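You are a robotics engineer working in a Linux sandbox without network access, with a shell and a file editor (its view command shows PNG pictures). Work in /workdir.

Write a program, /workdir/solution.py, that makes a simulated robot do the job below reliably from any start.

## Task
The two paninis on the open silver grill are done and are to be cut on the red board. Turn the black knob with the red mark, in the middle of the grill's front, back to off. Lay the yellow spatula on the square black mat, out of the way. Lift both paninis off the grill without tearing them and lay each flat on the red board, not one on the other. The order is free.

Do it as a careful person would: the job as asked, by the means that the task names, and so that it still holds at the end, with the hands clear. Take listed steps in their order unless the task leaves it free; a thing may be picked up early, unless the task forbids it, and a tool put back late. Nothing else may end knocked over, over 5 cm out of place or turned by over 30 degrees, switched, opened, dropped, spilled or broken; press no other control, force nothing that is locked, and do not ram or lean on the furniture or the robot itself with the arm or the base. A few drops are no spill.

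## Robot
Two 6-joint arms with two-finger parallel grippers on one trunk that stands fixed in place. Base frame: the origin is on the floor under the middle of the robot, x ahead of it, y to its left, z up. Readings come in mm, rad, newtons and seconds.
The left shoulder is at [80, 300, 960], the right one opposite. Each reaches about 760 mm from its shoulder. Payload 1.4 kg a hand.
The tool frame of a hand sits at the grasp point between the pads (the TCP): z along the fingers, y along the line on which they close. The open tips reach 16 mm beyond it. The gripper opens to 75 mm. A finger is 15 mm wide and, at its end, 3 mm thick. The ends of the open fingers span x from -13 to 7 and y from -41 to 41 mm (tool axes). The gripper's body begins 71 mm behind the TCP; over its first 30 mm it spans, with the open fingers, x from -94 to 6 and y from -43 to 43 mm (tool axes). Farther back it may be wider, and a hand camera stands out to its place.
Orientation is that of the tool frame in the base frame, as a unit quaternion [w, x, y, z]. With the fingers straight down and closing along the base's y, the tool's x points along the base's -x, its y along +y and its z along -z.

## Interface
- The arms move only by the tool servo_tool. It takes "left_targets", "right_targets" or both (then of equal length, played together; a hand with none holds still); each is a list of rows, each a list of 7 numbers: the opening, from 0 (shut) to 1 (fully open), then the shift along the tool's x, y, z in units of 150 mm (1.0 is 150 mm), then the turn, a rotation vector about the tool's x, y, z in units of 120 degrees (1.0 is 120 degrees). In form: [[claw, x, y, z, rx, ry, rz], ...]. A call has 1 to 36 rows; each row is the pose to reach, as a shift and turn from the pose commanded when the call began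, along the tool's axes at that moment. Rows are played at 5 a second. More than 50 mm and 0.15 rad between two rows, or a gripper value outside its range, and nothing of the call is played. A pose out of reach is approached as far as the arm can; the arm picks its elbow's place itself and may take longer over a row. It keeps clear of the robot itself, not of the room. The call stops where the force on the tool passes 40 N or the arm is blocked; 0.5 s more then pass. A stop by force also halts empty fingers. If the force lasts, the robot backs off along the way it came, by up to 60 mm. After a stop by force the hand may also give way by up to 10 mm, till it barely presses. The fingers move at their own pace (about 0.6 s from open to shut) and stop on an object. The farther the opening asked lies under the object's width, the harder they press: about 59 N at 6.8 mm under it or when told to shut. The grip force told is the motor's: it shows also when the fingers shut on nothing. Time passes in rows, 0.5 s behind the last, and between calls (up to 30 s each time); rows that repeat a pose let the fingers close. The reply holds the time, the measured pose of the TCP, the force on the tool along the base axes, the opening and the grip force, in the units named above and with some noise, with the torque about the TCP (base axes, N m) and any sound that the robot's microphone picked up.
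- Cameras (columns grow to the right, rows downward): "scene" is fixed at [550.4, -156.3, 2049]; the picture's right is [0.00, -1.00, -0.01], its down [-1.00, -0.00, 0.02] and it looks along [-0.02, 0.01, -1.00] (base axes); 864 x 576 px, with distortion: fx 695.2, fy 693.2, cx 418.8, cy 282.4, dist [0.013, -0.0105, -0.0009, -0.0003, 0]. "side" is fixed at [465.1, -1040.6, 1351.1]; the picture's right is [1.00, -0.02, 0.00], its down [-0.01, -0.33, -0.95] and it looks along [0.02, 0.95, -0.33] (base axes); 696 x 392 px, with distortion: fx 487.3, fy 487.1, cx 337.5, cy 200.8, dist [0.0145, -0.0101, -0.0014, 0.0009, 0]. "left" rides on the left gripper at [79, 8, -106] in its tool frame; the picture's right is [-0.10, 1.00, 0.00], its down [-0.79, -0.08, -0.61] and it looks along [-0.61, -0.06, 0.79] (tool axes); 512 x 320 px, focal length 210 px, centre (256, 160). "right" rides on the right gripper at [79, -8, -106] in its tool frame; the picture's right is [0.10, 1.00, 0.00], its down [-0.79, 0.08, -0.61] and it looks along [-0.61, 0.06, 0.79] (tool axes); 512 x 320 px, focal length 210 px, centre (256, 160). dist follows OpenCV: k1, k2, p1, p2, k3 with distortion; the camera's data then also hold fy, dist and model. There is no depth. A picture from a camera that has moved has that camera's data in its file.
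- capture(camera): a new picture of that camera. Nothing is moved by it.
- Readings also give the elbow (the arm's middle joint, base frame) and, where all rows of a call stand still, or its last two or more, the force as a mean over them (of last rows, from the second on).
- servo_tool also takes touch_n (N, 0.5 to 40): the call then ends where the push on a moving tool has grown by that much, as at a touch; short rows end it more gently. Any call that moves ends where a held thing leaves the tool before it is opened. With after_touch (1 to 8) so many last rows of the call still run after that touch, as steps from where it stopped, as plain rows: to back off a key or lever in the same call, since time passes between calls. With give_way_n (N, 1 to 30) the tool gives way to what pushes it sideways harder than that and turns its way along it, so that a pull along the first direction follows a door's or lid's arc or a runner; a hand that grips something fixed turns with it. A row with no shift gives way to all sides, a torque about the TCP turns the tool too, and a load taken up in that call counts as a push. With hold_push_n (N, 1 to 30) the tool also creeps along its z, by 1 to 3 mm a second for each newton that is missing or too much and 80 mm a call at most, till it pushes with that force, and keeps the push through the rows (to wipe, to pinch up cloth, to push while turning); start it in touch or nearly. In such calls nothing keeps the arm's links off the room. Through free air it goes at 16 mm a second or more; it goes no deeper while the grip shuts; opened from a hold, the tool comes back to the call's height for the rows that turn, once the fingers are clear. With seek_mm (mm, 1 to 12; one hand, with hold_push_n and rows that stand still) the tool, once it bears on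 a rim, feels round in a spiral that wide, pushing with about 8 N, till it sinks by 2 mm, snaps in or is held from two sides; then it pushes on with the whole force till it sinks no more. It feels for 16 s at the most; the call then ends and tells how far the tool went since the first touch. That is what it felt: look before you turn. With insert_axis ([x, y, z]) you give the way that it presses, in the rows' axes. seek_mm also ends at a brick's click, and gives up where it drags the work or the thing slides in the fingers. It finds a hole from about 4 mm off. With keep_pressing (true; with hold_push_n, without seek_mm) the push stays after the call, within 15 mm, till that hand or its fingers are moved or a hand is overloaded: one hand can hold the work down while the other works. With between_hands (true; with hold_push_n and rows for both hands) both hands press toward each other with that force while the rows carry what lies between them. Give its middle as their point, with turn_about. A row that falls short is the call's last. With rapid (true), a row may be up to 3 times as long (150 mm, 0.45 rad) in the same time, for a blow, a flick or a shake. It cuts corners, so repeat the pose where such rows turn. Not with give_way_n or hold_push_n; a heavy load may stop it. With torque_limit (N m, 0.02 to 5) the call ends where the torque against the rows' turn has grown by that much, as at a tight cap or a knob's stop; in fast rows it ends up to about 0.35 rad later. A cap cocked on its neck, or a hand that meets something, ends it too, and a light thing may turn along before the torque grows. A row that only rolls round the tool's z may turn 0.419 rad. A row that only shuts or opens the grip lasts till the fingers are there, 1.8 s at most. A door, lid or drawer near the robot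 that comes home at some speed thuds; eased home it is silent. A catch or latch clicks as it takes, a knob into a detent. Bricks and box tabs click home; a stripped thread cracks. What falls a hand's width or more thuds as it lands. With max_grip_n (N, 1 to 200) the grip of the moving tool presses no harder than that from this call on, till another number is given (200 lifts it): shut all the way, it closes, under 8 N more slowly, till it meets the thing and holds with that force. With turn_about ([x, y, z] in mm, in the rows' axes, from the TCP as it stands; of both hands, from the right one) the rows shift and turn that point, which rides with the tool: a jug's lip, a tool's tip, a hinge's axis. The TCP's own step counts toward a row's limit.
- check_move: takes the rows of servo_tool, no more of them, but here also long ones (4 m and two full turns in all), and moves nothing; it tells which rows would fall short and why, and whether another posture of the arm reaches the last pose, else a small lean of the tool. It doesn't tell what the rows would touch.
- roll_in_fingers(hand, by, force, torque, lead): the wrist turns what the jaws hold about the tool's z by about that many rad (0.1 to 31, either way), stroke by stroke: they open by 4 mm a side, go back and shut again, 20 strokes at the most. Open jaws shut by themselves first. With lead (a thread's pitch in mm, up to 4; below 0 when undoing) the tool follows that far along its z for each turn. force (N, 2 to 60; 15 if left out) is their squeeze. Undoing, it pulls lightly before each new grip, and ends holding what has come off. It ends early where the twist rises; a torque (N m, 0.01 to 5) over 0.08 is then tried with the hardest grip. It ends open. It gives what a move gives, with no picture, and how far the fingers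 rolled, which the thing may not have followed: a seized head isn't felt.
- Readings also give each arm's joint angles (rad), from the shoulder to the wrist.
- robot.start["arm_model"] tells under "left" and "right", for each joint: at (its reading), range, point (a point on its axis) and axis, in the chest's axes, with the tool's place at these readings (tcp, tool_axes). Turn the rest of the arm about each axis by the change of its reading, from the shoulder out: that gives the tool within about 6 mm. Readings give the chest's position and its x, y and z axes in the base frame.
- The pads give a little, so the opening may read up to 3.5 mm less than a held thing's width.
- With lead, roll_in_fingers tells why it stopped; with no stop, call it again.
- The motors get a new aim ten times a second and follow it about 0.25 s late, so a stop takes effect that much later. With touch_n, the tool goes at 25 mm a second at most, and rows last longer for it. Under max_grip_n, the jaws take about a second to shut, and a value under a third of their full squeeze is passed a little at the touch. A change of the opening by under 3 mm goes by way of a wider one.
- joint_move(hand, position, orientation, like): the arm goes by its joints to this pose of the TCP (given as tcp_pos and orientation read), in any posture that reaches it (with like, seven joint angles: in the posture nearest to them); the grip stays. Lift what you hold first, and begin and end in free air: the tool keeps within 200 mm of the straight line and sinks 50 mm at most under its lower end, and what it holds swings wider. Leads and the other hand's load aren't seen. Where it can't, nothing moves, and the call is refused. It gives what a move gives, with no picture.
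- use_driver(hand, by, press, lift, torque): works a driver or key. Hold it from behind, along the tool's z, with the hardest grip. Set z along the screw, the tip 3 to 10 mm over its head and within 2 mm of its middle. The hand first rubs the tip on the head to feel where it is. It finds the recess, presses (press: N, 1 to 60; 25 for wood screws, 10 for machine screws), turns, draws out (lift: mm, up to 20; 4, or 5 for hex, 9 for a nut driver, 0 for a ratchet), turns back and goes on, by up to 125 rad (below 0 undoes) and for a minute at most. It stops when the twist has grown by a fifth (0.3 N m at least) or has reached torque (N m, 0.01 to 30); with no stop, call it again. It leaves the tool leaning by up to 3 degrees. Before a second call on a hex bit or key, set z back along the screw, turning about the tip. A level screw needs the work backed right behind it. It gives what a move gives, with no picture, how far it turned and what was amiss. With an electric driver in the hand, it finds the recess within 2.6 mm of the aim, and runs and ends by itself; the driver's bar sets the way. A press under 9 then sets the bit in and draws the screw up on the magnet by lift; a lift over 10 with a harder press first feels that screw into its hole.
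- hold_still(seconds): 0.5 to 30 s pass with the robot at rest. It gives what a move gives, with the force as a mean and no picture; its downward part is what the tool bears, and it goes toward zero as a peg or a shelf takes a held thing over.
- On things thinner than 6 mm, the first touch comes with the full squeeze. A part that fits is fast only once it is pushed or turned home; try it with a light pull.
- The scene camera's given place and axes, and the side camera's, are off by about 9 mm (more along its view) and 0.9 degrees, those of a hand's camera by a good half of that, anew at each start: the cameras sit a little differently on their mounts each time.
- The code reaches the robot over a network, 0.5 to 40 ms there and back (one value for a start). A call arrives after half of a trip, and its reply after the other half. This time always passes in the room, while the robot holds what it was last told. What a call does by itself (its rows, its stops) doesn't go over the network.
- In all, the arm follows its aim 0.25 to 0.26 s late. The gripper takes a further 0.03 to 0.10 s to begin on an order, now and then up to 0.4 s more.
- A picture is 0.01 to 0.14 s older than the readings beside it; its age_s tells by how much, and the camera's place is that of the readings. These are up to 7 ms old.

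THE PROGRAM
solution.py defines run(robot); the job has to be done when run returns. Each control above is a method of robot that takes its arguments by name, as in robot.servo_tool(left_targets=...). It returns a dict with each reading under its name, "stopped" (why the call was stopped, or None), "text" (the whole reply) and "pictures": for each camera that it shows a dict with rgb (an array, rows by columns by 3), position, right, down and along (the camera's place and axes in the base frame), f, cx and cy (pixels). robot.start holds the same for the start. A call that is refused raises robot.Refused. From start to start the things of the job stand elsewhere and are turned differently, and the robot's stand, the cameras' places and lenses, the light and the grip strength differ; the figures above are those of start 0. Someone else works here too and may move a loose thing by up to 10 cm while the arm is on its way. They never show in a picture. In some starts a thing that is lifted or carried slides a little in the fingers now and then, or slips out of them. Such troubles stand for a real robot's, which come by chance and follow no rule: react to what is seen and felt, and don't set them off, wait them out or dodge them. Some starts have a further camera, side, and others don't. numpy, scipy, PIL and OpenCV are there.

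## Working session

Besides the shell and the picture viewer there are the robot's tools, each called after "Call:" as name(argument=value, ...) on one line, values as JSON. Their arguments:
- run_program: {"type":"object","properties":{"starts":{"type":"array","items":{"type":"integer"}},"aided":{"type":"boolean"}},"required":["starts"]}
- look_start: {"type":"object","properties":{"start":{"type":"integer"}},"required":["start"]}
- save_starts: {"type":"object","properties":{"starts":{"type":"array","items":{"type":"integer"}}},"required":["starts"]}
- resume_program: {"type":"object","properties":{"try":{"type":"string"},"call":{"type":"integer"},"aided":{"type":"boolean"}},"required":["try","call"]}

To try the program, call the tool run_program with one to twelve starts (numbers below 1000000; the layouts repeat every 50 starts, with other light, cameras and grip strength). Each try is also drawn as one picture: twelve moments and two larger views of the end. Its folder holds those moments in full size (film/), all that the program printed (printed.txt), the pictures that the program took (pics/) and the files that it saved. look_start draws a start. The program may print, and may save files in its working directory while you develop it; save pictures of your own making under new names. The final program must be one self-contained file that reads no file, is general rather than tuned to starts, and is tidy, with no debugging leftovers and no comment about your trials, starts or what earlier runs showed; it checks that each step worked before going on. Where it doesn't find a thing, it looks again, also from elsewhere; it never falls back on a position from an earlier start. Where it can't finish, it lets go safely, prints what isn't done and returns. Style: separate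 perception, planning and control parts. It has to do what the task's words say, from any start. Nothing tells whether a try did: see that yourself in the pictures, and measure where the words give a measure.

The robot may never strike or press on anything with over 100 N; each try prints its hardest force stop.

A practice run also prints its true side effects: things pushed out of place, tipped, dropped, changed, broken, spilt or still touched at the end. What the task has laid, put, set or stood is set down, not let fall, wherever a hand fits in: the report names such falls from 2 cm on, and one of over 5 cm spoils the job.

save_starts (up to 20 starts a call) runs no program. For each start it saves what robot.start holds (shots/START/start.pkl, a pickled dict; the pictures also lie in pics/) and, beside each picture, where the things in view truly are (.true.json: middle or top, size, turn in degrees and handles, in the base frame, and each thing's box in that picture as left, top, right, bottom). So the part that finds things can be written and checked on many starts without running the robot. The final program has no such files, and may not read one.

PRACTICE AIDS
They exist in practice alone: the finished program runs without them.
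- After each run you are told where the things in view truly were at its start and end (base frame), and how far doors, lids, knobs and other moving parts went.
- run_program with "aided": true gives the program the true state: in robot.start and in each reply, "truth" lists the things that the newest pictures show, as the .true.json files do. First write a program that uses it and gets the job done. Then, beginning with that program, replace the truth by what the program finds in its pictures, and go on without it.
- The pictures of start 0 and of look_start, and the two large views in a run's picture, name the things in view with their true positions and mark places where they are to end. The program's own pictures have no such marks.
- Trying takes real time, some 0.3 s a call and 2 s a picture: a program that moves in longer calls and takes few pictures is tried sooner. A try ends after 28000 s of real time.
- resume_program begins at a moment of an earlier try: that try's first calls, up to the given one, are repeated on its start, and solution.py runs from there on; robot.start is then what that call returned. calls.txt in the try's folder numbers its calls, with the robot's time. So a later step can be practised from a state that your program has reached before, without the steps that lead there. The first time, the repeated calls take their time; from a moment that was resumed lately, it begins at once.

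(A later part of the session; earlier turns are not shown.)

View /workdir/view/a.png

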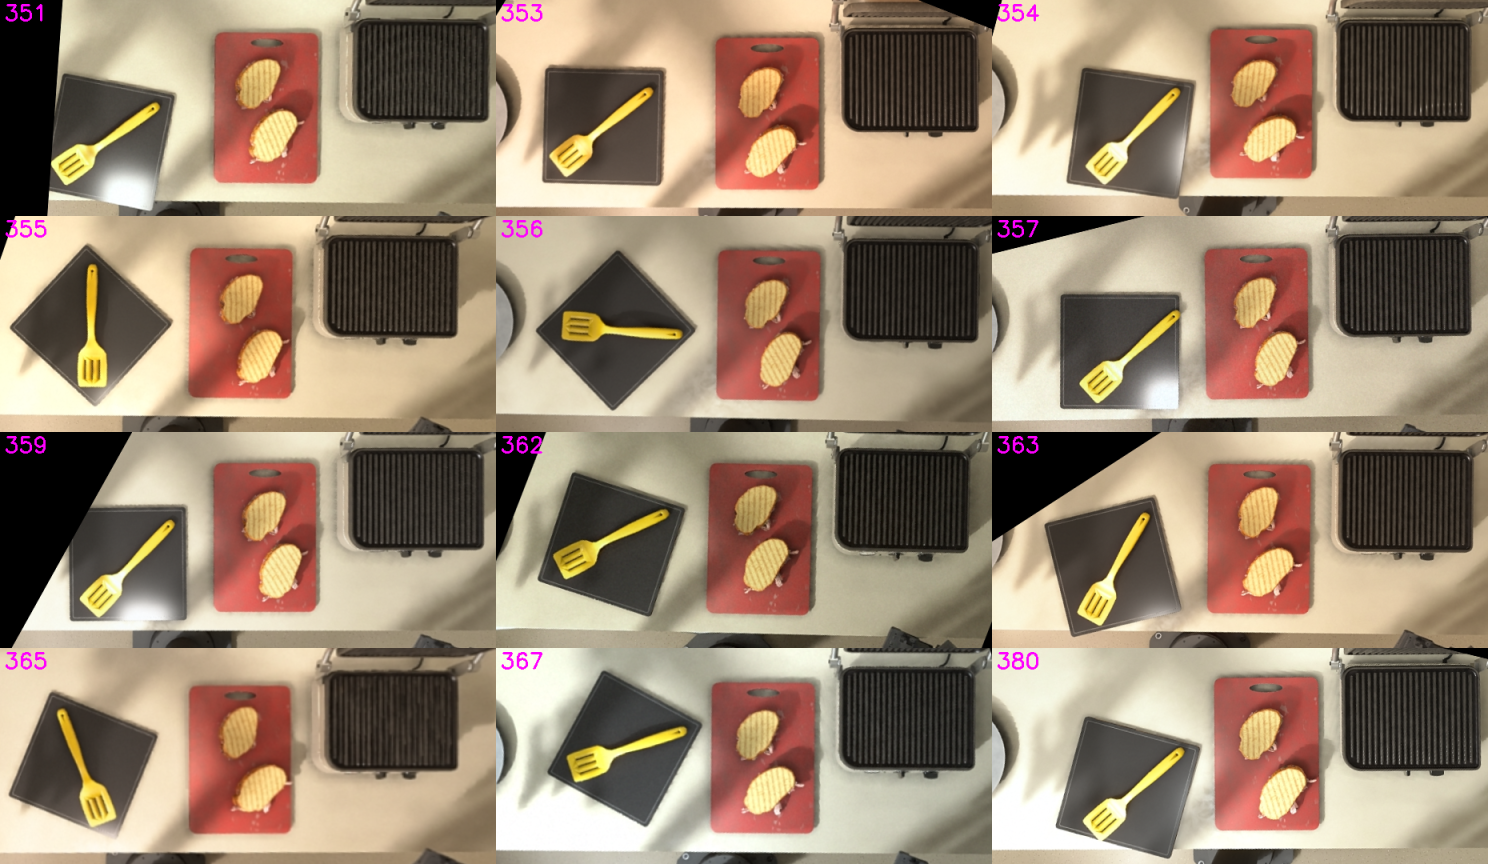

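Call:
run_program(starts=[405,409,413,415,421,425,427,430,432,434,436,438])

```text
start 405: the program ran to its end; ended at 183 s after 108 calls; force stops 0; side effects: none; picture: runs/040_start405/film.png
truly, at the start (base frame, mm): function dial middle [512.0, -468.0, 957.0], turned to 80.5 degrees (shut 0.0, open 80.0); high heat spatula middle [550.0, -131.0, 936.0], turned -90.0 degrees; table mat top [539.0, 251.0, 916.0], turned 48.0 degrees; panini middle [620.0, -407.0, 1024.0]; board top [550.0, -130.0, 921.0], turned 0.0 degrees; panini middle [616.0, -540.0, 1024.0]; table mat middle [539.0, 251.0, 913.0], turned 48.0 degrees; heat dial middle [512.0, -540.0, 956.0], turned to 216.0 degrees (shut 0.0, open 216.0); top right drawer unit drawer middle [542.0, -540.0, 778.0], slid to 0.0 (shut 0.0, open 475.0); panini grill middle [650.0, -470.0, 974.0], turned -90.0 degrees; middle cabinet drawer middle [542.0, 35.0, 778.0], slid to 0.0 (shut 0.0, open 475.0); dinner plate middle [550.0, 650.0, 922.0], turned -90.0 degrees
truly, at the end (base frame, mm): function dial middle [512.0, -468.0, 957.0], turned to -0.8 degrees (shut 0.0, open 80.0); high heat spatula middle [551.0, 248.0, 932.0], turned 1.0 degrees; table mat top [539.0, 251.0, 916.0], turned 48.0 degrees; panini middle [611.0, -125.0, 941.0]; board top [550.0, -130.0, 921.0], turned 0.0 degrees; panini middle [469.0, -147.0, 941.0]; heat dial middle [512.0, -540.0, 956.0], turned to 216.0 degrees (shut 0.0, open 216.0); dinner plate middle [550.0, 650.0, 922.0], turned -90.0 degrees; panini grill middle [650.0, -470.0, 974.0], turned -90.0 degrees; top right drawer unit drawer middle [542.0, -540.0, 778.0], slid to 0.0 (shut 0.0, open 475.0); table mat middle [539.0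, 251.0, 913.0], turned 48.0 degrees; left cabinet drawer middle [542.0, 605.0, 778.0], slid to 0.0 (shut 0.0, open 475.0)
truly, parts that move: function dial turns from 0 (shut) to 80 (open) degrees: 80.5 at the start, -0.8 to 80.5 on the way, -0.8 at the end; heat dial turns from 0 (shut) to 216 (open) degrees: 216 at the start, 216 to 216 on the way, 216 at the end; top right drawer unit drawer slides from 0 (shut) to 475 (open) mm: 0 at the start, 0 to 0 on the way, 0 at the end; middle cabinet drawer slides from 0 (shut) to 475 (open) mm: 0 at the start, 0 to 0 on the way, 0 at the end; second right drawer unit drawer slides from 0 (shut) to 475 (open) mm: 0 at the start, 0 to 0 on the way, 0 at the end; upper grill plate turns from 0 (shut) to 21 (open) degrees: 2.6 at the start, 2.1 to 2.6 on the way, 2.1 at the end; grill lid turns from 0 (shut) to 90 (open) degrees: 90 at the start, 90 to 90 on the way, 90 at the end; left cabinet drawer slides from 0 (shut) to 475 (open) mm: 0 at the start, 0 to 0 on the way, 0 at the end
spatula: stopped in row 7 (right hand): the held thing left the tool; the commanded pose is now the measured one

start 409: the program ran to its end; ended at 149 s after 92 calls; force stops 0; side effects: none; picture: runs/040_start409/film.png
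truly, at the start (base frame, mm): function dial middle [512.0, -518.0, 957.0], turned to 80.5 degrees (shut 0.0, open 80.0); high heat spatula middle [550.0, -181.0, 936.0], turned -90.0 degrees; table mat top [483.0, 174.0, 916.0], turned 91.0 degrees; panini middle [620.0, -457.0, 1024.0]; board top [550.0, -180.0, 921.0], turned 0.0 degrees; panini middle [616.0, -590.0, 1024.0]; table mat middle [483.0, 174.0, 913.0], turned 91.0 degrees; heat dial middle [512.0, -590.0, 956.0], turned to 216.0 degrees (shut 0.0, open 216.0); dinner plate middle [550.0, 600.0, 922.0], turned -90.0 degrees; top right drawer unit drawer middle [542.0, -590.0, 778.0], slid to 0.0 (shut 0.0, open 475.0); panini grill middle [650.0, -520.0, 974.0], turned -90.0 degrees; left cabinet drawer middle [542.0, 555.0, 778.0], slid to 0.0 (shut 0.0, open 475.0); plastic board middle [550.0, -180.0, 915.0], turned 0.0 degrees
truly, at the end (base frame, mm): function dial middle [512.0, -518.0, 957.0], turned to -0.8 degrees (shut 0.0, open 80.0); high heat spatula middle [483.0, 159.0, 932.0], turned -43.0 degrees; table mat top [483.0, 174.0, 916.0], turned 91.0 degrees; panini middle [603.0, -169.0, 941.0]; board top [550.0, -180.0, 921.0], turned 0.0 degrees; panini middle [470.0, -224.0, 941.0]; heat dial middle [512.0, -590.0, 956.0], turned to 216.0 degrees (shut 0.0, open 216.0); dinner plate middle [550.0, 600.0, 922.0], turned -90.0 degrees; panini grill middle [650.0, -520.0, 974.0], turned -90.0 degrees; top right drawer unit drawer middle [542.0, -590.0, 778.0], slid to 0.0 (shut 0.0, open 475.0); table mat middle [483.0, 174.0, 913.0], turned 91.0 degrees; plastic board middle [550.0, -180.0, 915.0], turned 0.0 degrees
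truly, parts that move: function dial turns from 0 (shut) to 80 (open) degrees: 80.5 at the start, -0.9 to 80.5 on the way, -0.8 at the end; heat dial turns from 0 (shut) to 216 (open) degrees: 216 at the start, 216 to 216 on the way, 216 at the end; top right drawer unit drawer slides from 0 (shut) to 475 (open) mm: 0 at the start, 0 to 0 on the way, 0 at the end; left cabinet drawer slides from 0 (shut) to 475 (open) mm: 0 at the start, 0 to 0 on the way, 0 at the end; second right drawer unit drawer slides from 0 (shut) to 475 (open) mm: 0 at the start, 0 to 0 on the way, 0 at the end; upper grill plate turns from 0 (shut) to 21 (open) degrees: 2.6 at the start, 2.1 to 2.6 on the way, 2.1 at the end; grill lid turns from 0 (shut) to 90 (open) degrees: 90 at the start, 90 to 90 on the way, 90 at the end; middle cabinet drawer slides from 0 (shut) to 475 (open) mm: 0 at the start, 0 to 0 on the way, 0 at the end

start 413: the program ran to its end; ended at 155 s after 96 calls; force stops 0; side effects: none; picture: runs/040_start413/film.png
truly, at the start (base frame, mm): function dial middle [512.0, -518.0, 957.0], turned to 80.5 degrees (shut 0.0, open 80.0); high heat spatula middle [550.0, -181.0, 936.0], turned -90.0 degrees; table mat top [474.0, 192.0, 916.0], turned -166.0 degrees; panini middle [620.0, -457.0, 1024.0]; board top [550.0, -180.0, 921.0], turned 0.0 degrees; panini middle [616.0, -590.0, 1024.0]; table mat middle [474.0, 192.0, 913.0], turned -166.0 degrees; heat dial middle [512.0, -590.0, 956.0], turned to 216.0 degrees (shut 0.0, open 216.0); dinner plate middle [550.0, 600.0, 922.0], turned -90.0 degrees; top right drawer unit drawer middle [542.0, -590.0, 778.0], slid to 0.0 (shut 0.0, open 475.0); panini grill middle [650.0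, -520.0, 974.0], turned -90.0 degrees; left cabinet drawer middle [542.0, 555.0, 778.0], slid to 0.0 (shut 0.0, open 475.0); plastic board middle [550.0, -180.0, 915.0], turned 0.0 degrees
truly, at the end (base frame, mm): function dial middle [512.0, -518.0, 957.0], turned to -1.0 degrees (shut 0.0, open 80.0); high heat spatula middle [482.0, 178.0, 932.0], turned -29.0 degrees; table mat top [474.0, 192.0, 916.0], turned -166.0 degrees; panini middle [612.0, -172.0, 941.0]; board top [550.0, -180.0, 921.0], turned 0.0 degrees; panini middle [470.0, -197.0, 941.0]; heat dial middle [512.0, -590.0, 956.0], turned to 216.0 degrees (shut 0.0, open 216.0); dinner plate middle [550.0, 600.0, 922.0], turned -90.0 degrees; panini grill middle [650.0, -520.0, 974.0], turned -90.0 degrees; top right drawer unit drawer middle [542.0, -590.0, 778.0], slid to 0.0 (shut 0.0, open 475.0); left cabinet drawer middle [542.0, 555.0, 778.0], slid to 0.0 (shut 0.0, open 475.0); table mat middle [474.0, 192.0, 913.0], turned -166.0 degrees; drip drawer middle [660.0, -632.0, 929.0], slid to 0.0 (shut 0.0, open 95.0); plastic board middle [550.0, -180.0, 915.0], turned 0.0 degrees
truly, parts that move: function dial turns from 0 (shut) to 80 (open) degrees: 80.5 at the start, -1.1 to 80.5 on the way, -1 at the end; heat dial turns from 0 (shut) to 216 (open) degrees: 216 at the start, 216 to 216 on the way, 216 at the end; top right drawer unit drawer slides from 0 (shut) to 475 (open) mm: 0 at the start, 0 to 0 on the way, 0 at the end; left cabinet drawer slides from 0 (shut) to 475 (open) mm: 0 at the start, 0 to 0 on the way, 0 at the end; drip drawer slides from 0 (shut) to 95 (open) mm: 0 at the start, 0 to 0 on the way, 0 at the end; second right drawer unit drawer slides from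 0 (shut) to 475 (open) mm: 0 at the start, 0 to 0 on the way, 0 at the end; upper grill plate turns from 0 (shut) to 21 (open) degrees: 2.6 at the start, 2.1 to 2.6 on the way, 2.1 at the end; grill lid turns from 0 (shut) to 90 (open) degrees: 90 at the start, 90 to 90 on the way, 90 at the end

start 415: the program ran to its end; ended at 158 s after 93 calls; force stops 0; side effects: none; picture: runs/040_start415/film.png
truly, at the start (base frame, mm): function dial middle [512.0, -468.0, 957.0], turned to 80.5 degrees (shut 0.0, open 80.0); high heat spatula middle [550.0, -131.0, 936.0], turned -90.0 degrees; table mat top [535.0, 272.0, 916.0], turned 68.0 degrees; panini middle [620.0, -407.0, 1024.0]; board top [550.0, -130.0, 921.0], turned 0.0 degrees; panini middle [616.0, -540.0, 1024.0]; table mat middle [535.0, 272.0, 913.0], turned 68.0 degrees; heat dial middle [512.0, -540.0, 956.0], turned to 216.0 degrees (shut 0.0, open 216.0); top right drawer unit drawer middle [542.0, -540.0, 778.0], slid to 0.0 (shut 0.0, open 475.0); panini grill middle [650.0, -470.0, 974.0], turned -90.0 degrees; middle cabinet drawer middle [542.0, 35.0, 778.0], slid to 0.0 (shut 0.0, open 475.0); dinner plate middle [550.0, 650.0, 922.0], turned -90.0 degrees
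truly, at the end (base frame, mm): function dial middle [512.0, -468.0, 957.0], turned to -1.1 degrees (shut 0.0, open 80.0); high heat spatula middle [532.0, 261.0, 932.0], turned -69.0 degrees; table mat top [535.0, 272.0, 916.0], turned 68.0 degrees; panini middle [614.0, -122.0, 941.0]; board top [551.0, -131.0, 921.0], turned 0.0 degrees; panini middle [482.0, -161.0, 941.0]; heat dial middle [512.0, -540.0, 956.0], turned to 216.0 degrees (shut 0.0, open 216.0); dinner plate middle [550.0, 650.0, 922.0], turned -90.0 degrees; table mat middle [535.0, 272.0, 913.0], turned 68.0 degrees; panini grill middle [650.0, -470.0, 974.0], turned -90.0 degrees; top right drawer unit drawer middle [542.0, -540.0, 778.0], slid to 0.0 (shut 0.0, open 475.0)
truly, parts that move: function dial turns from 0 (shut) to 80 (open) degrees: 80.5 at the start, -1.1 to 80.5 on the way, -1.1 at the end; heat dial turns from 0 (shut) to 216 (open) degrees: 216 at the start, 216 to 216 on the way, 216 at the end; top right drawer unit drawer slides from 0 (shut) to 475 (open) mm: 0 at the start, 0 to 0 on the way, 0 at the end; middle cabinet drawer slides from 0 (shut) to 475 (open) mm: 0 at the start, 0 to 0 on the way, 0 at the end; second right drawer unit drawer slides from 0 (shut) to 475 (open) mm: 0 at the start, 0 to 0 on the way, 0 at the end; upper grill plate turns from 0 (shut) to 21 (open) degrees: 2.6 at the start, 2.1 to 2.6 on the way, 2.1 at the end; grill lid turns from 0 (shut) to 90 (open) degrees: 90 at the start, 90 to 90 on the way, 90 at the end; left cabinet drawer slides from 0 (shut) to 475 (open) mm: 0 at the start, 0 to 0 on the way, 0 at the end

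start 421: the program ran to its end; ended at 127 s after 74 calls; force stops 0; side effects: none; picture: runs/040_start421/film.png
truly, at the start (base frame, mm): function dial middle [512.0, -518.0, 957.0], turned to 80.5 degrees (shut 0.0, open 80.0); high heat spatula middle [550.0, -181.0, 936.0], turned -90.0 degrees; table mat top [483.0, 165.0, 916.0], turned 84.0 degrees; panini middle [620.0, -457.0, 1024.0]; board top [550.0, -180.0, 921.0], turned 0.0 degrees; panini middle [616.0, -590.0, 1024.0]; table mat middle [483.0, 165.0, 913.0], turned 84.0 degrees; heat dial middle [512.0, -590.0, 956.0], turned to 216.0 degrees (shut 0.0, open 216.0); dinner plate middle [550.0, 600.0, 922.0], turned -90.0 degrees; top right drawer unit drawer middle [542.0, -590.0, 778.0], slid to 0.0 (shut 0.0, open 475.0); panini grill middle [650.0, -520.0, 974.0], turned -90.0 degrees; left cabinet drawer middle [542.0, 555.0, 778.0], slid to 0.0 (shut 0.0, open 475.0); plastic board middle [550.0, -180.0, 915.0], turned 0.0 degrees
truly, at the end (base frame, mm): function dial middle [512.0, -518.0, 957.0], turned to -0.6 degrees (shut 0.0, open 80.0); high heat spatula middle [483.0, 136.0, 932.0], turned -59.0 degrees; table mat top [483.0, 165.0, 916.0], turned 84.0 degrees; panini middle [611.0, -171.0, 941.0]; board top [551.0, -180.0, 921.0], turned 0.0 degrees; panini middle [465.0, -197.0, 941.0]; heat dial middle [512.0, -590.0, 956.0], turned to 216.0 degrees (shut 0.0, open 216.0); dinner plate middle [550.0, 600.0, 922.0], turned -90.0 degrees; panini grill middle [650.0, -520.0, 974.0], turned -90.0 degrees; left cabinet drawer middle [542.0, 555.0, 778.0], slid to 0.0 (shut 0.0, open 475.0); top right drawer unit drawer middle [542.0, -590.0,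 778.0], slid to 0.0 (shut 0.0, open 475.0); table mat middle [483.0, 165.0, 913.0], turned 84.0 degrees; plastic board middle [551.0, -180.0, 915.0], turned 0.0 degrees
truly, parts that move: function dial turns from 0 (shut) to 80 (open) degrees: 80.5 at the start, -1.8 to 80.5 on the way, -0.6 at the end; heat dial turns from 0 (shut) to 216 (open) degrees: 216 at the start, 216 to 216 on the way, 216 at the end; top right drawer unit drawer slides from 0 (shut) to 475 (open) mm: 0 at the start, 0 to 0 on the way, 0 at the end; left cabinet drawer slides from 0 (shut) to 475 (open) mm: 0 at the start, 0 to 0 on the way, 0 at the end; second right drawer unit drawer slides from 0 (shut) to 475 (open) mm: 0 at the start, 0 to 0 on the way, 0 at the end; upper grill plate turns from 0 (shut) to 21 (open) degrees: 2.6 at the start, 2.2 to 2.6 on the way, 2.2 at the end; grill lid turns from 0 (shut) to 90 (open) degrees: 90 at the start, 90 to 90 on the way, 90 at the end; middle cabinet drawer slides from 0 (shut) to 475 (open) mm: 0 at the start, 0 to 0 on the way, 0 at the end

start 425: the program ran to its end; ended at 130 s after 78 calls; force stops 0; side effects: none; picture: runs/040_start425/film.png
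truly, at the start (base frame, mm): function dial middle [512.0, -568.0, 957.0], turned to 80.5 degrees (shut 0.0, open 80.0); high heat spatula middle [550.0, -231.0, 936.0], turned -90.0 degrees; table mat top [423.0, 130.0, 916.0], turned -86.0 degrees; panini middle [620.0, -507.0, 1024.0]; board top [550.0, -230.0, 921.0], turned 0.0 degrees; panini middle [616.0, -640.0, 1024.0]; dinner plate middle [550.0, 550.0, 922.0], turned -90.0 degrees; heat dial middle [512.0, -640.0, 956.0], turned to 216.0 degrees (shut 0.0, open 216.0); table mat middle [423.0, 130.0, 913.0], turned -86.0 degrees; left cabinet drawer middle [542.0, 505.0, 778.0], slid to 0.0 (shut 0.0, open 475.0)
truly, at the end (base frame, mm): function dial middle [512.0, -568.0, 957.0], turned to -0.5 degrees (shut 0.0, open 80.0); high heat spatula middle [439.0, 113.0, 932.0], turned -45.0 degrees; table mat top [423.0, 130.0, 916.0], turned -86.0 degrees; panini middle [611.0, -218.0, 941.0]; board top [550.0, -230.0, 921.0], turned 0.0 degrees; panini middle [467.0, -251.0, 941.0]; heat dial middle [512.0, -640.0, 956.0], turned to 216.0 degrees (shut 0.0, open 216.0); dinner plate middle [550.0, 550.0, 922.0], turned -90.0 degrees; panini grill middle [650.0, -570.0, 974.0], turned -90.0 degrees; left cabinet drawer middle [542.0, 505.0, 778.0], slid to 0.0 (shut 0.0, open 475.0); plastic board middle [550.0, -230.0, 915.0], turned 0.0 degrees; top right drawer unit drawer middle [542.0, -640.0, 778.0], slid to 0.0 (shut 0.0, open 475.0); table mat middle [423.0, 130.0, 913.0], turned -86.0 degrees
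truly, parts that move: function dial turns from 0 (shut) to 80 (open) degrees: 80.5 at the start, -0.7 to 80.5 on the way, -0.5 at the end; heat dial turns from 0 (shut) to 216 (open) degrees: 216 at the start, 216 to 216 on the way, 216 at the end; left cabinet drawer slides from 0 (shut) to 475 (open) mm: 0 at the start, 0 to 0 on the way, 0 at the end; top right drawer unit drawer slides from 0 (shut) to 475 (open) mm: 0 at the start, 0 to 0 on the way, 0 at the end; second right drawer unit drawer slides from 0 (shut) to 475 (open) mm: 0 at the start, 0 to 0 on the way, 0 at the end; upper grill plate turns from 0 (shut) to 21 (open) degrees: 2.6 at the start, 1.9 to 2.6 on the way, 1.9 at the end; grill lid turns from 0 (shut) to 90 (open) degrees: 90 at the start, 90 to 90 on the way, 90 at the end; middle cabinet drawer slides from 0 (shut) to 475 (open) mm: 0 at the start, 0 to 0 on the way, 0 at the end

start 427: the program ran to its end; ended at 157 s after 99 calls; force stops 0; side effects: none; picture: runs/040_start427/film.png
truly, at the start (base frame, mm): function dial middle [512.0, -568.0, 957.0], turned to 80.5 degrees (shut 0.0, open 80.0); high heat spatula middle [550.0, -231.0, 936.0], turned -90.0 degrees; table mat top [527.0, 217.0, 916.0], turned 89.0 degrees; panini middle [620.0, -507.0, 1024.0]; board top [550.0, -230.0, 921.0], turned 0.0 degrees; panini middle [616.0, -640.0, 1024.0]; table mat middle [527.0, 217.0, 913.0], turned 89.0 degrees; heat dial middle [512.0, -640.0, 956.0], turned to 216.0 degrees (shut 0.0, open 216.0); dinner plate middle [550.0, 550.0, 922.0], turned -90.0 degrees; left cabinet drawer middle [542.0, 505.0, 778.0], slid to 0.0 (shut 0.0, open 475.0); plastic board middle [550.0, -230.0, 915.0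], turned 0.0 degrees; panini grill middle [650.0, -570.0, 974.0], turned -90.0 degrees; top right drawer unit drawer middle [542.0, -640.0, 778.0], slid to 0.0 (shut 0.0, open 475.0)
truly, at the end (base frame, mm): function dial middle [512.0, -568.0, 957.0], turned to -0.8 degrees (shut 0.0, open 80.0); high heat spatula middle [526.0, 201.0, 932.0], turned -48.0 degrees; table mat top [527.0, 217.0, 916.0], turned 89.0 degrees; panini middle [610.0, -228.0, 941.0]; board top [550.0, -230.0, 921.0], turned 0.0 degrees; panini middle [458.0, -269.0, 941.0]; heat dial middle [512.0, -640.0, 956.0], turned to 216.0 degrees (shut 0.0, open 216.0); dinner plate middle [550.0, 550.0, 922.0], turned -90.0 degrees; left cabinet drawer middle [542.0, 505.0, 778.0], slid to 0.0 (shut 0.0, open 475.0); panini grill middle [650.0, -570.0, 974.0], turned -90.0 degrees; table mat middle [527.0, 217.0, 913.0], turned 89.0 degrees; plastic board middle [550.0, -230.0, 915.0], turned 0.0 degrees; top right drawer unit drawer middle [542.0, -640.0, 778.0], slid to 0.0 (shut 0.0, open 475.0)
truly, parts that move: function dial turns from 0 (shut) to 80 (open) degrees: 80.5 at the start, -1.4 to 80.5 on the way, -0.8 at the end; heat dial turns from 0 (shut) to 216 (open) degrees: 216 at the start, 216 to 216 on the way, 216 at the end; left cabinet drawer slides from 0 (shut) to 475 (open) mm: 0 at the start, 0 to 0 on the way, 0 at the end; top right drawer unit drawer slides from 0 (shut) to 475 (open) mm: 0 at the start, 0 to 0 on the way, 0 at the end; drip drawer slides from 0 (shut) to 95 (open) mm: 0 at the start, 0 to 0 on the way, 0 at the end; second right drawer unit drawer slides from 0 (shut) to 475 (open) mm: 0 at the start, 0 to 0 on the way, 0 at the end; upper grill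 plate turns from 0 (shut) to 21 (open) degrees: 2.6 at the start, 2 to 2.6 on the way, 2 at the end; middle cabinet drawer slides from 0 (shut) to 475 (open) mm: 0 at the start, 0 to 0 on the way, 0 at the end

start 430: the program ran to its end; ended at 154 s after 93 calls; force stops 0; side effects: none; picture: runs/040_start430/film.png
truly, at the start (base frame, mm): function dial middle [512.0, -518.0, 957.0], turned to 80.5 degrees (shut 0.0, open 80.0); high heat spatula middle [550.0, -181.0, 936.0], turned -90.0 degrees; table mat top [467.0, 170.0, 916.0], turned 75.0 degrees; panini middle [620.0, -457.0, 1024.0]; board top [550.0, -180.0, 921.0], turned 0.0 degrees; panini middle [616.0, -590.0, 1024.0]; table mat middle [467.0, 170.0, 913.0], turned 75.0 degrees; heat dial middle [512.0, -590.0, 956.0], turned to 216.0 degrees (shut 0.0, open 216.0); dinner plate middle [550.0, 600.0, 922.0], turned -90.0 degrees; top right drawer unit drawer middle [542.0, -590.0, 778.0], slid to 0.0 (shut 0.0, open 475.0); panini grill middle [650.0, -520.0, 974.0], turned -90.0 degrees; left cabinet drawer middle [542.0, 555.0, 778.0], slid to 0.0 (shut 0.0, open 475.0); plastic board middle [550.0, -180.0, 915.0], turned 0.0 degrees
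truly, at the end (base frame, mm): function dial middle [512.0, -518.0, 957.0], turned to 0.6 degrees (shut 0.0, open 80.0); high heat spatula middle [469.0, 157.0, 932.0], turned -61.0 degrees; table mat top [467.0, 170.0, 916.0], turned 75.0 degrees; panini middle [614.0, -160.0, 941.0]; board top [550.0, -180.0, 921.0], turned 0.0 degrees; panini middle [479.0, -198.0, 941.0]; heat dial middle [512.0, -590.0, 956.0], turned to 216.0 degrees (shut 0.0, open 216.0); dinner plate middle [550.0, 600.0, 922.0], turned -90.0 degrees; panini grill middle [650.0, -520.0, 974.0], turned -90.0 degrees; left cabinet drawer middle [542.0, 555.0, 778.0], slid to 0.0 (shut 0.0, open 475.0); top right drawer unit drawer middle [542.0, -590.0, 778.0], slid to 0.0 (shut 0.0, open 475.0); table mat middle [467.0, 170.0, 913.0], turned 75.0 degrees
truly, parts that move: function dial turns from 0 (shut) to 80 (open) degrees: 80.5 at the start, 0.5 to 80.5 on the way, 0.6 at the end; heat dial turns from 0 (shut) to 216 (open) degrees: 216 at the start, 216 to 216 on the way, 216 at the end; top right drawer unit drawer slides from 0 (shut) to 475 (open) mm: 0 at the start, 0 to 0 on the way, 0 at the end; left cabinet drawer slides from 0 (shut) to 475 (open) mm: 0 at the start, 0 to 0 on the way, 0 at the end; second right drawer unit drawer slides from 0 (shut) to 475 (open) mm: 0 at the start, 0 to 0 on the way, 0 at the end; upper grill plate turns from 0 (shut) to 21 (open) degrees: 2.6 at the start, 2.1 to 2.6 on the way, 2.1 at the end; grill lid turns from 0 (shut) to 90 (open) degrees: 90 at the start, 90 to 90 on the way, 90 at the end; middle cabinet drawer slides from 0 (shut) to 475 (open) mm: 0 at the start, 0 to 0 on the way, 0 at the end

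start 432: the program ran to its end; ended at 314 s after 188 calls; force stops 0; side effects: none; picture: runs/040_start432/film.png
truly, at the start (base frame, mm): function dial middle [512.0, -568.0, 957.0], turned to 80.5 degrees (shut 0.0, open 80.0); high heat spatula middle [550.0, -231.0, 936.0], turned -90.0 degrees; table mat top [457.0, 126.0, 916.0], turned -110.0 degrees; panini middle [620.0, -507.0, 1024.0]; board top [550.0, -230.0, 921.0], turned 0.0 degrees; panini middle [616.0, -640.0, 1024.0]; table mat middle [457.0, 126.0, 913.0], turned -110.0 degrees; heat dial middle [512.0, -640.0, 956.0], turned to 216.0 degrees (shut 0.0, open 216.0); dinner plate middle [550.0, 550.0, 922.0], turned -90.0 degrees; left cabinet drawer middle [542.0, 505.0, 778.0], slid to 0.0 (shut 0.0, open 475.0); plastic board middle [550.0, -230.0, 915.0], turned 0.0 degrees; panini grill middle [650.0, -570.0, 974.0], turned -90.0 degrees; top right drawer unit drawer middle [542.0, -640.0, 778.0], slid to 0.0 (shut 0.0, open 475.0)
truly, at the end (base frame, mm): function dial middle [512.0, -568.0, 957.0], turned to -0.7 degrees (shut 0.0, open 80.0); high heat spatula middle [622.0, 36.0, 929.0], turned -24.0 degrees; table mat top [460.0, 128.0, 916.0], turned -109.0 degrees; panini middle [606.0, -219.0, 941.0]; board top [550.0, -230.0, 921.0], turned 0.0 degrees; panini middle [463.0, -268.0, 941.0]; heat dial middle [512.0, -640.0, 956.0], turned to 216.0 degrees (shut 0.0, open 216.0); dinner plate middle [550.0, 550.0, 922.0], turned -90.0 degrees; panini grill middle [650.0, -570.0, 974.0], turned -90.0 degrees; plastic board middle [550.0, -230.0, 915.0], turned 0.0 degrees; top right drawer unit drawer middle [542.0, -640.0, 778.0], slid to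 0.0 (shut 0.0, open 475.0); table mat middle [460.0, 128.0, 913.0], turned -109.0 degrees
truly, parts that move: function dial turns from 0 (shut) to 80 (open) degrees: 80.5 at the start, -1.5 to 80.5 on the way, -0.7 at the end; heat dial turns from 0 (shut) to 216 (open) degrees: 216 at the start, 216 to 216 on the way, 216 at the end; left cabinet drawer slides from 0 (shut) to 475 (open) mm: 0 at the start, 0 to 0 on the way, 0 at the end; top right drawer unit drawer slides from 0 (shut) to 475 (open) mm: 0 at the start, 0 to 0 on the way, 0 at the end; drip drawer slides from 0 (shut) to 95 (open) mm: 0 at the start, 0 to 0 on the way, 0 at the end; second right drawer unit drawer slides from 0 (shut) to 475 (open) mm: 0 at the start, 0 to 0 on the way, 0 at the end; upper grill plate turns from 0 (shut) to 21 (open) degrees: 2.6 at the start, 2.1 to 2.6 on the way, 2.1 at the end; grill lid turns from 0 (shut) to 90 (open) degrees: 90 at the start, 90 to 90 on the way, 90 at the end
spatula: stopped in row 17 (right hand): the held thing left the tool; the commanded pose is now the measured one
spatula: it has rolled over and needs another hold
spatula: the fingers missed its neck
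spatula: it has rolled over and needs another hold
spatula: the fingers missed its neck
spatula: the hand does not see it where it lay
spatula: it has rolled over and needs another hold
spatula: the fingers missed its neck
spatula: the fingers missed its neck
spatula: no hand can take it to the mat
Not done: the spatula is not on the mat.

start 434: the program ran to its end; ended at 161 s after 92 calls; force stops 0; side effects: none; picture: runs/040_start434/film.png
truly, at the start (base frame, mm): function dial middle [512.0, -518.0, 957.0], turned to 80.5 degrees (shut 0.0, open 80.0); high heat spatula middle [550.0, -181.0, 936.0], turned -90.0 degrees; table mat top [569.0, 152.0, 916.0], turned 174.0 degrees; panini middle [620.0, -457.0, 1024.0]; board top [550.0, -180.0, 921.0], turned 0.0 degrees; panini middle [616.0, -590.0, 1024.0]; heat dial middle [512.0, -590.0, 956.0], turned to 216.0 degrees (shut 0.0, open 216.0); table mat middle [569.0, 152.0, 913.0], turned 174.0 degrees; dinner plate middle [550.0, 600.0, 922.0], turned -90.0 degrees; top right drawer unit drawer middle [542.0, -590.0, 778.0], slid to 0.0 (shut 0.0, open 475.0); panini grill middle [650.0, -520.0, 974.0], turned -90.0 degrees; left cabinet drawer middle [542.0, 555.0, 778.0], slid to 0.0 (shut 0.0, open 475.0); plastic board middle [550.0, -180.0, 915.0], turned 0.0 degrees
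truly, at the end (base frame, mm): function dial middle [512.0, -518.0, 957.0], turned to 0.8 degrees (shut 0.0, open 80.0); high heat spatula middle [580.0, 154.0, 932.0], turned -52.0 degrees; table mat top [569.0, 152.0, 916.0], turned 174.0 degrees; panini middle [607.0, -144.0, 941.0]; board top [550.0, -180.0, 921.0], turned 0.0 degrees; panini middle [476.0, -179.0, 941.0]; heat dial middle [512.0, -590.0, 956.0], turned to 216.0 degrees (shut 0.0, open 216.0); dinner plate middle [550.0, 600.0, 922.0], turned -90.0 degrees; panini grill middle [650.0, -520.0, 974.0], turned -90.0 degrees; top right drawer unit drawer middle [542.0, -590.0, 778.0], slid to 0.0 (shut 0.0, open 475.0); drip drawer middle [660.0, -632.0, 929.0], slid to 0.0 (shut 0.0, open 95.0)
truly, parts that move: function dial turns from 0 (shut) to 80 (open) degrees: 80.5 at the start, 0.8 to 80.5 on the way, 0.8 at the end; heat dial turns from 0 (shut) to 216 (open) degrees: 216 at the start, 216 to 216 on the way, 216 at the end; top right drawer unit drawer slides from 0 (shut) to 475 (open) mm: 0 at the start, 0 to 0 on the way, 0 at the end; left cabinet drawer slides from 0 (shut) to 475 (open) mm: 0 at the start, 0 to 0 on the way, 0 at the end; drip drawer slides from 0 (shut) to 95 (open) mm: 0 at the start, 0 to 0 on the way, 0 at the end; second right drawer unit drawer slides from 0 (shut) to 475 (open) mm: 0 at the start, 0 to 0 on the way, 0 at the end; upper grill plate turns from 0 (shut) to 21 (open) degrees: 2.6 at the start, 2.1 to 2.6 on the way, 2.1 at the end; grill lid turns from 0 (shut) to 90 (open) degrees: 90 at the start, 90 to 90 on the way, 90 at the end

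start 436: the program ran to its end; ended at 145 s after 86 calls; force stops 0; side effects: none; picture: runs/040_start436/film.png
truly, at the start (base frame, mm): function dial middle [512.0, -518.0, 957.0], turned to 80.5 degrees (shut 0.0, open 80.0); high heat spatula middle [550.0, -181.0, 936.0], turned -90.0 degrees; table mat top [524.0, 159.0, 916.0], turned 75.0 degrees; panini middle [620.0, -457.0, 1024.0]; board top [550.0, -180.0, 921.0], turned 0.0 degrees; panini middle [616.0, -590.0, 1024.0]; table mat middle [524.0, 159.0, 913.0], turned 75.0 degrees; heat dial middle [512.0, -590.0, 956.0], turned to 216.0 degrees (shut 0.0, open 216.0); dinner plate middle [550.0, 600.0, 922.0], turned -90.0 degrees; panini grill middle [650.0, -520.0, 974.0], turned -90.0 degrees; top right drawer unit drawer middle [542.0, -590.0, 778.0], slid to 0.0 (shut 0.0, open 475.0); plastic board middle [550.0, -180.0, 915.0], turned 0.0 degrees; left cabinet drawer middle [542.0, 555.0, 778.0], slid to 0.0 (shut 0.0, open 475.0)
truly, at the end (base frame, mm): function dial middle [512.0, -518.0, 957.0], turned to -0.5 degrees (shut 0.0, open 80.0); high heat spatula middle [530.0, 135.0, 932.0], turned -60.0 degrees; table mat top [521.0, 154.0, 916.0], turned 75.0 degrees; panini middle [614.0, -187.0, 941.0]; board top [550.0, -180.0, 921.0], turned 0.0 degrees; panini middle [476.0, -218.0, 941.0]; heat dial middle [512.0, -590.0, 956.0], turned to 216.0 degrees (shut 0.0, open 216.0); dinner plate middle [550.0, 600.0, 922.0], turned -90.0 degrees; panini grill middle [650.0, -520.0, 974.0], turned -90.0 degrees; left cabinet drawer middle [542.0, 555.0, 778.0], slid to 0.0 (shut 0.0, open 475.0); top right drawer unit drawer middle [542.0, -590.0,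 778.0], slid to 0.0 (shut 0.0, open 475.0); plastic board middle [550.0, -180.0, 915.0], turned 0.0 degrees
truly, parts that move: function dial turns from 0 (shut) to 80 (open) degrees: 80.5 at the start, -1.9 to 80.5 on the way, -0.5 at the end; heat dial turns from 0 (shut) to 216 (open) degrees: 216 at the start, 216 to 216 on the way, 216 at the end; top right drawer unit drawer slides from 0 (shut) to 475 (open) mm: 0 at the start, 0 to 0 on the way, 0 at the end; left cabinet drawer slides from 0 (shut) to 475 (open) mm: 0 at the start, 0 to 0 on the way, 0 at the end; second right drawer unit drawer slides from 0 (shut) to 475 (open) mm: 0 at the start, 0 to 0 on the way, 0 at the end; upper grill plate turns from 0 (shut) to 21 (open) degrees: 2.6 at the start, 2 to 2.6 on the way, 2 at the end; grill lid turns from 0 (shut) to 90 (open) degrees: 90 at the start, 90 to 90 on the way, 90 at the end; middle cabinet drawer slides from 0 (shut) to 475 (open) mm: 0 at the start, 0 to 0 on the way, 0 at the end

start 438: the program ran to its end; ended at 147 s after 90 calls; force stops 0; side effects: none; picture: runs/040_start438/film.png
truly, at the start (base frame, mm): function dial middle [512.0, -518.0, 957.0], turned to 80.5 degrees (shut 0.0, open 80.0); high heat spatula middle [550.0, -181.0, 936.0], turned -90.0 degrees; table mat top [525.0, 159.0, 916.0], turned -4.0 degrees; panini middle [620.0, -457.0, 1024.0]; board top [550.0, -180.0, 921.0], turned 0.0 degrees; panini middle [616.0, -590.0, 1024.0]; table mat middle [525.0, 159.0, 913.0], turned -4.0 degrees; heat dial middle [512.0, -590.0, 956.0], turned to 216.0 degrees (shut 0.0, open 216.0); dinner plate middle [550.0, 600.0, 922.0], turned -90.0 degrees; top right drawer unit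 drawer middle [542.0, -590.0, 778.0], slid to 0.0 (shut 0.0, open 475.0); panini grill middle [650.0, -520.0, 974.0], turned -90.0 degrees; left cabinet drawer middle [542.0, 555.0, 778.0], slid to 0.0 (shut 0.0, open 475.0); plastic board middle [550.0, -180.0, 915.0], turned 0.0 degrees
truly, at the end (base frame, mm): function dial middle [512.0, -518.0, 957.0], turned to -0.4 degrees (shut 0.0, open 80.0); high heat spatula middle [528.0, 150.0, 932.0], turned -53.0 degrees; table mat top [525.0, 158.0, 916.0], turned -4.0 degrees; panini middle [605.0, -165.0, 941.0]; board top [550.0, -180.0, 921.0], turned 0.0 degrees; panini middle [472.0, -201.0, 941.0]; heat dial middle [512.0, -590.0, 956.0], turned to 216.0 degrees (shut 0.0, open 216.0); dinner plate middle [550.0, 600.0, 922.0], turned -90.0 degrees; panini grill middle [650.0, -520.0, 974.0], turned -90.0 degrees; left cabinet drawer middle [542.0, 555.0, 778.0], slid to 0.0 (shut 0.0, open 475.0); top right drawer unit drawer middle [542.0, -590.0, 778.0], slid to 0.0 (shut 0.0, open 475.0); plastic board middle [550.0, -180.0, 915.0], turned 0.0 degrees
truly, parts that move: function dial turns from 0 (shut) to 80 (open) degrees: 80.5 at the start, -0.4 to 80.5 on the way, -0.4 at the end; heat dial turns from 0 (shut) to 216 (open) degrees: 216 at the start, 216 to 216 on the way, 216 at the end; top right drawer unit drawer slides from 0 (shut) to 475 (open) mm: 0 at the start, 0 to 0 on the way, 0 at the end; left cabinet drawer slides from 0 (shut) to 475 (open) mm: 0 at the start, 0 to 0 on the way, 0 at the end; second right drawer unit drawer slides from 0 (shut) to 475 (open) mm: 0 at the start, 0 to 0 on the way, 0 at the end; upper grill plate turns from 0 (shut) to 21 (open) degrees: 2.6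 at the start, 2.1 to 2.6 on the way, 2.1 at the end; grill lid turns from 0 (shut) to 90 (open) degrees: 90 at the start, 90 to 90 on the way, 90 at the end; middle cabinet drawer slides from 0 (shut) to 475 (open) mm: 0 at the start, 0 to 0 on the way, 0 at the end
```

```bash
cd /workdir; ls runs | tail -20; cat runs/040_start432/printed.txt; ls runs/040_start432 runs/040_start432/pics; cat runs/040_start432/calls.txt | head -150
```

```text
039_start356
039_start357
039_start359
039_start362
039_start363
039_start365
039_start367
039_start380
040_start405
040_start409
040_start413
040_start415
040_start421
040_start425
040_start427
040_start430
040_start432
040_start434
040_start436
040_start438
spatula: stopped in row 17 (right hand): the held thing left the tool; the commanded pose is now the measured one
spatula: it has rolled over and needs another hold
spatula: the fingers missed its neck
spatula: it has rolled over and needs another hold
spatula: the fingers missed its neck
spatula: the hand does not see it where it lay
spatula: it has rolled over and needs another hold
spatula: the fingers missed its neck
spatula: the fingers missed its neck
spatula: no hand can take it to the mat
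Not done: the spatula is not on the mat.
runs/040_start432:
calls.txt
film
film.png
pics
printed.txt
solution.py

runs/040_start432/pics:
000_left.json
000_left.png
000_right.json
000_right.png
000_scene.json
000_scene.png
000_side.json
000_side.png
002_right.json
002_right.png
007_right.json
007_right.png
020_right.json
020_right.png
024_scene.json
024_scene.png
027_right.json
027_right.png
042_scene.json
042_scene.png
045_left.json
045_left.png
050_scene.json
050_scene.png
053_right.json
053_right.png
077_scene.json
077_scene.png
080_left.json
080_left.png
085_scene.json
085_scene.png
087_right.json
087_right.png
111_scene.json
111_scene.png
113_left.json
113_left.png
115_left.json
115_left.png
118_left.json
118_left.png
122_scene.json
122_scene.png
124_right.json
124_right.png
129_scene.json
129_scene.png
131_right.json
131_right.png
148_scene.json
148_scene.png
150_right.json
150_right.png
170_scene.json
170_scene.png
171_scene.json
171_scene.png
173_right.json
173_right.png
187_scene.json
187_scene.png
194_scene.json
194_scene.png
196_right.json
196_right.png
211_scene.json
211_scene.png
217_scene.json
217_scene.png
1 4.4 s servo_tool
2 4.4 s capture
3 8.7 s servo_tool
4 9.5 s servo_tool
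5 10.2 s servo_tool
6 10.3 s capture
7 11.6 s servo_tool
8 12.8 s servo_tool
9 13.5 s servo_tool
10 14.3 s servo_tool
11 16.4 s servo_tool
12 22.4 s servo_tool
13 23.1 s servo_tool
14 24.4 s servo_tool
15 25.4 s servo_tool
16 27.1 s servo_tool
17 27.1 s capture
18 29.1 s servo_tool
19 31.2 s servo_tool
20 31.3 s capture
21 36.4 s servo_tool
22 36.5 s capture
23 38.8 s servo_tool
24 39.6 s servo_tool
25 41.3 s servo_tool
26 42.1 s servo_tool
27 44.4 s servo_tool
28 46.5 s servo_tool
29 50.2 s servo_tool
30 51.6 s servo_tool
31 52.8 s servo_tool
32 57.1 s servo_tool
33 57.9 s joint_move
34 58.0 s capture
35 64.1 s servo_tool
36 64.1 s capture
37 65.3 s servo_tool
38 66.4 s servo_tool
39 70.8 s servo_tool
40 70.8 s capture
41 76.5 s servo_tool
42 76.5 s capture
43 78.2 s servo_tool
44 79.4 s servo_tool
45 81.2 s servo_tool
46 81.9 s servo_tool
47 82.7 s servo_tool
48 85.4 s servo_tool
49 86.3 s servo_tool
50 87.3 s servo_tool
51 88.4 s servo_tool
52 89.4 s servo_tool
53 90.2 s servo_tool
54 91.0 s servo_tool
55 93.5 s servo_tool
56 94.5 s servo_tool
57 95.4 s servo_tool
58 96.4 s servo_tool
59 97.8 s servo_tool
60 98.9 s servo_tool
61 103.3 s servo_tool
62 103.3 s capture
63 109.0 s servo_tool
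64 109.0 s capture
65 110.1 s servo_tool
66 111.3 s servo_tool
67 115.4 s servo_tool
68 115.5 s capture
69 120.9 s servo_tool
70 120.9 s capture
71 122.4 s servo_tool
72 123.6 s servo_tool
73 125.4 s servo_tool
74 126.1 s servo_tool
75 126.9 s servo_tool
76 129.6 s servo_tool
77 130.6 s servo_tool
78 131.5 s servo_tool
79 132.5 s servo_tool
80 133.4 s servo_tool
81 134.2 s servo_tool
82 134.9 s servo_tool
83 137.5 s servo_tool
84 138.4 s servo_tool
85 139.4 s servo_tool
86 140.5 s servo_tool
87 141.4 s servo_tool
88 142.6 s servo_tool
89 147.0 s servo_tool
90 147.0 s capture
91 152.4 s servo_tool
92 152.5 s capture
93 153.7 s servo_tool
94 153.8 s capture
95 155.1 s servo_tool
96 155.1 s capture
97 156.2 s servo_tool
98 157.3 s servo_tool
99 161.5 s servo_tool
100 161.6 s capture
101 169.0 s servo_tool
102 169.0 s capture
103 170.1 s servo_tool
104 171.3 s servo_tool
105 177.2 s servo_tool
106 177.3 s capture
107 184.8 s servo_tool
108 184.9 s capture
109 186.3 s servo_tool
110 187.6 s servo_tool
111 189.3 s servo_tool
112 192.1 s servo_tool
113 193.0 s servo_tool
114 194.0 s servo_tool
115 195.1 s servo_tool
116 195.9 s servo_tool
117 196.6 s servo_tool
118 199.4 s servo_tool
119 200.5 s servo_tool
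120 201.5 s servo_tool
121 202.6 s servo_tool
122 208.8 s servo_tool
123 208.8 s capture
124 215.5 s servo_tool
125 215.5 s capture
126 217.0 s servo_tool
127 218.3 s servo_tool
128 220.1 s servo_tool
129 220.8 s servo_tool
130 221.6 s servo_tool
131 224.3 s servo_tool
132 225.5 s servo_tool
133 226.4 s servo_tool
134 227.2 s servo_tool
135 227.9 s servo_tool
136 230.7 s servo_tool
137 231.6 s servo_tool
138 232.6 s servo_tool
139 233.5 s servo_tool
140 234.5 s servo_tool
141 235.6 s servo_tool
142 240.8 s servo_tool
143 240.8 s capture
144 242.7 s capture
145 247.0 s servo_tool
146 247.1 s capture
147 248.2 s servo_tool
148 248.9 s servo_tool
149 250.1 s servo_tool
150 250.8 s servo_tool
```

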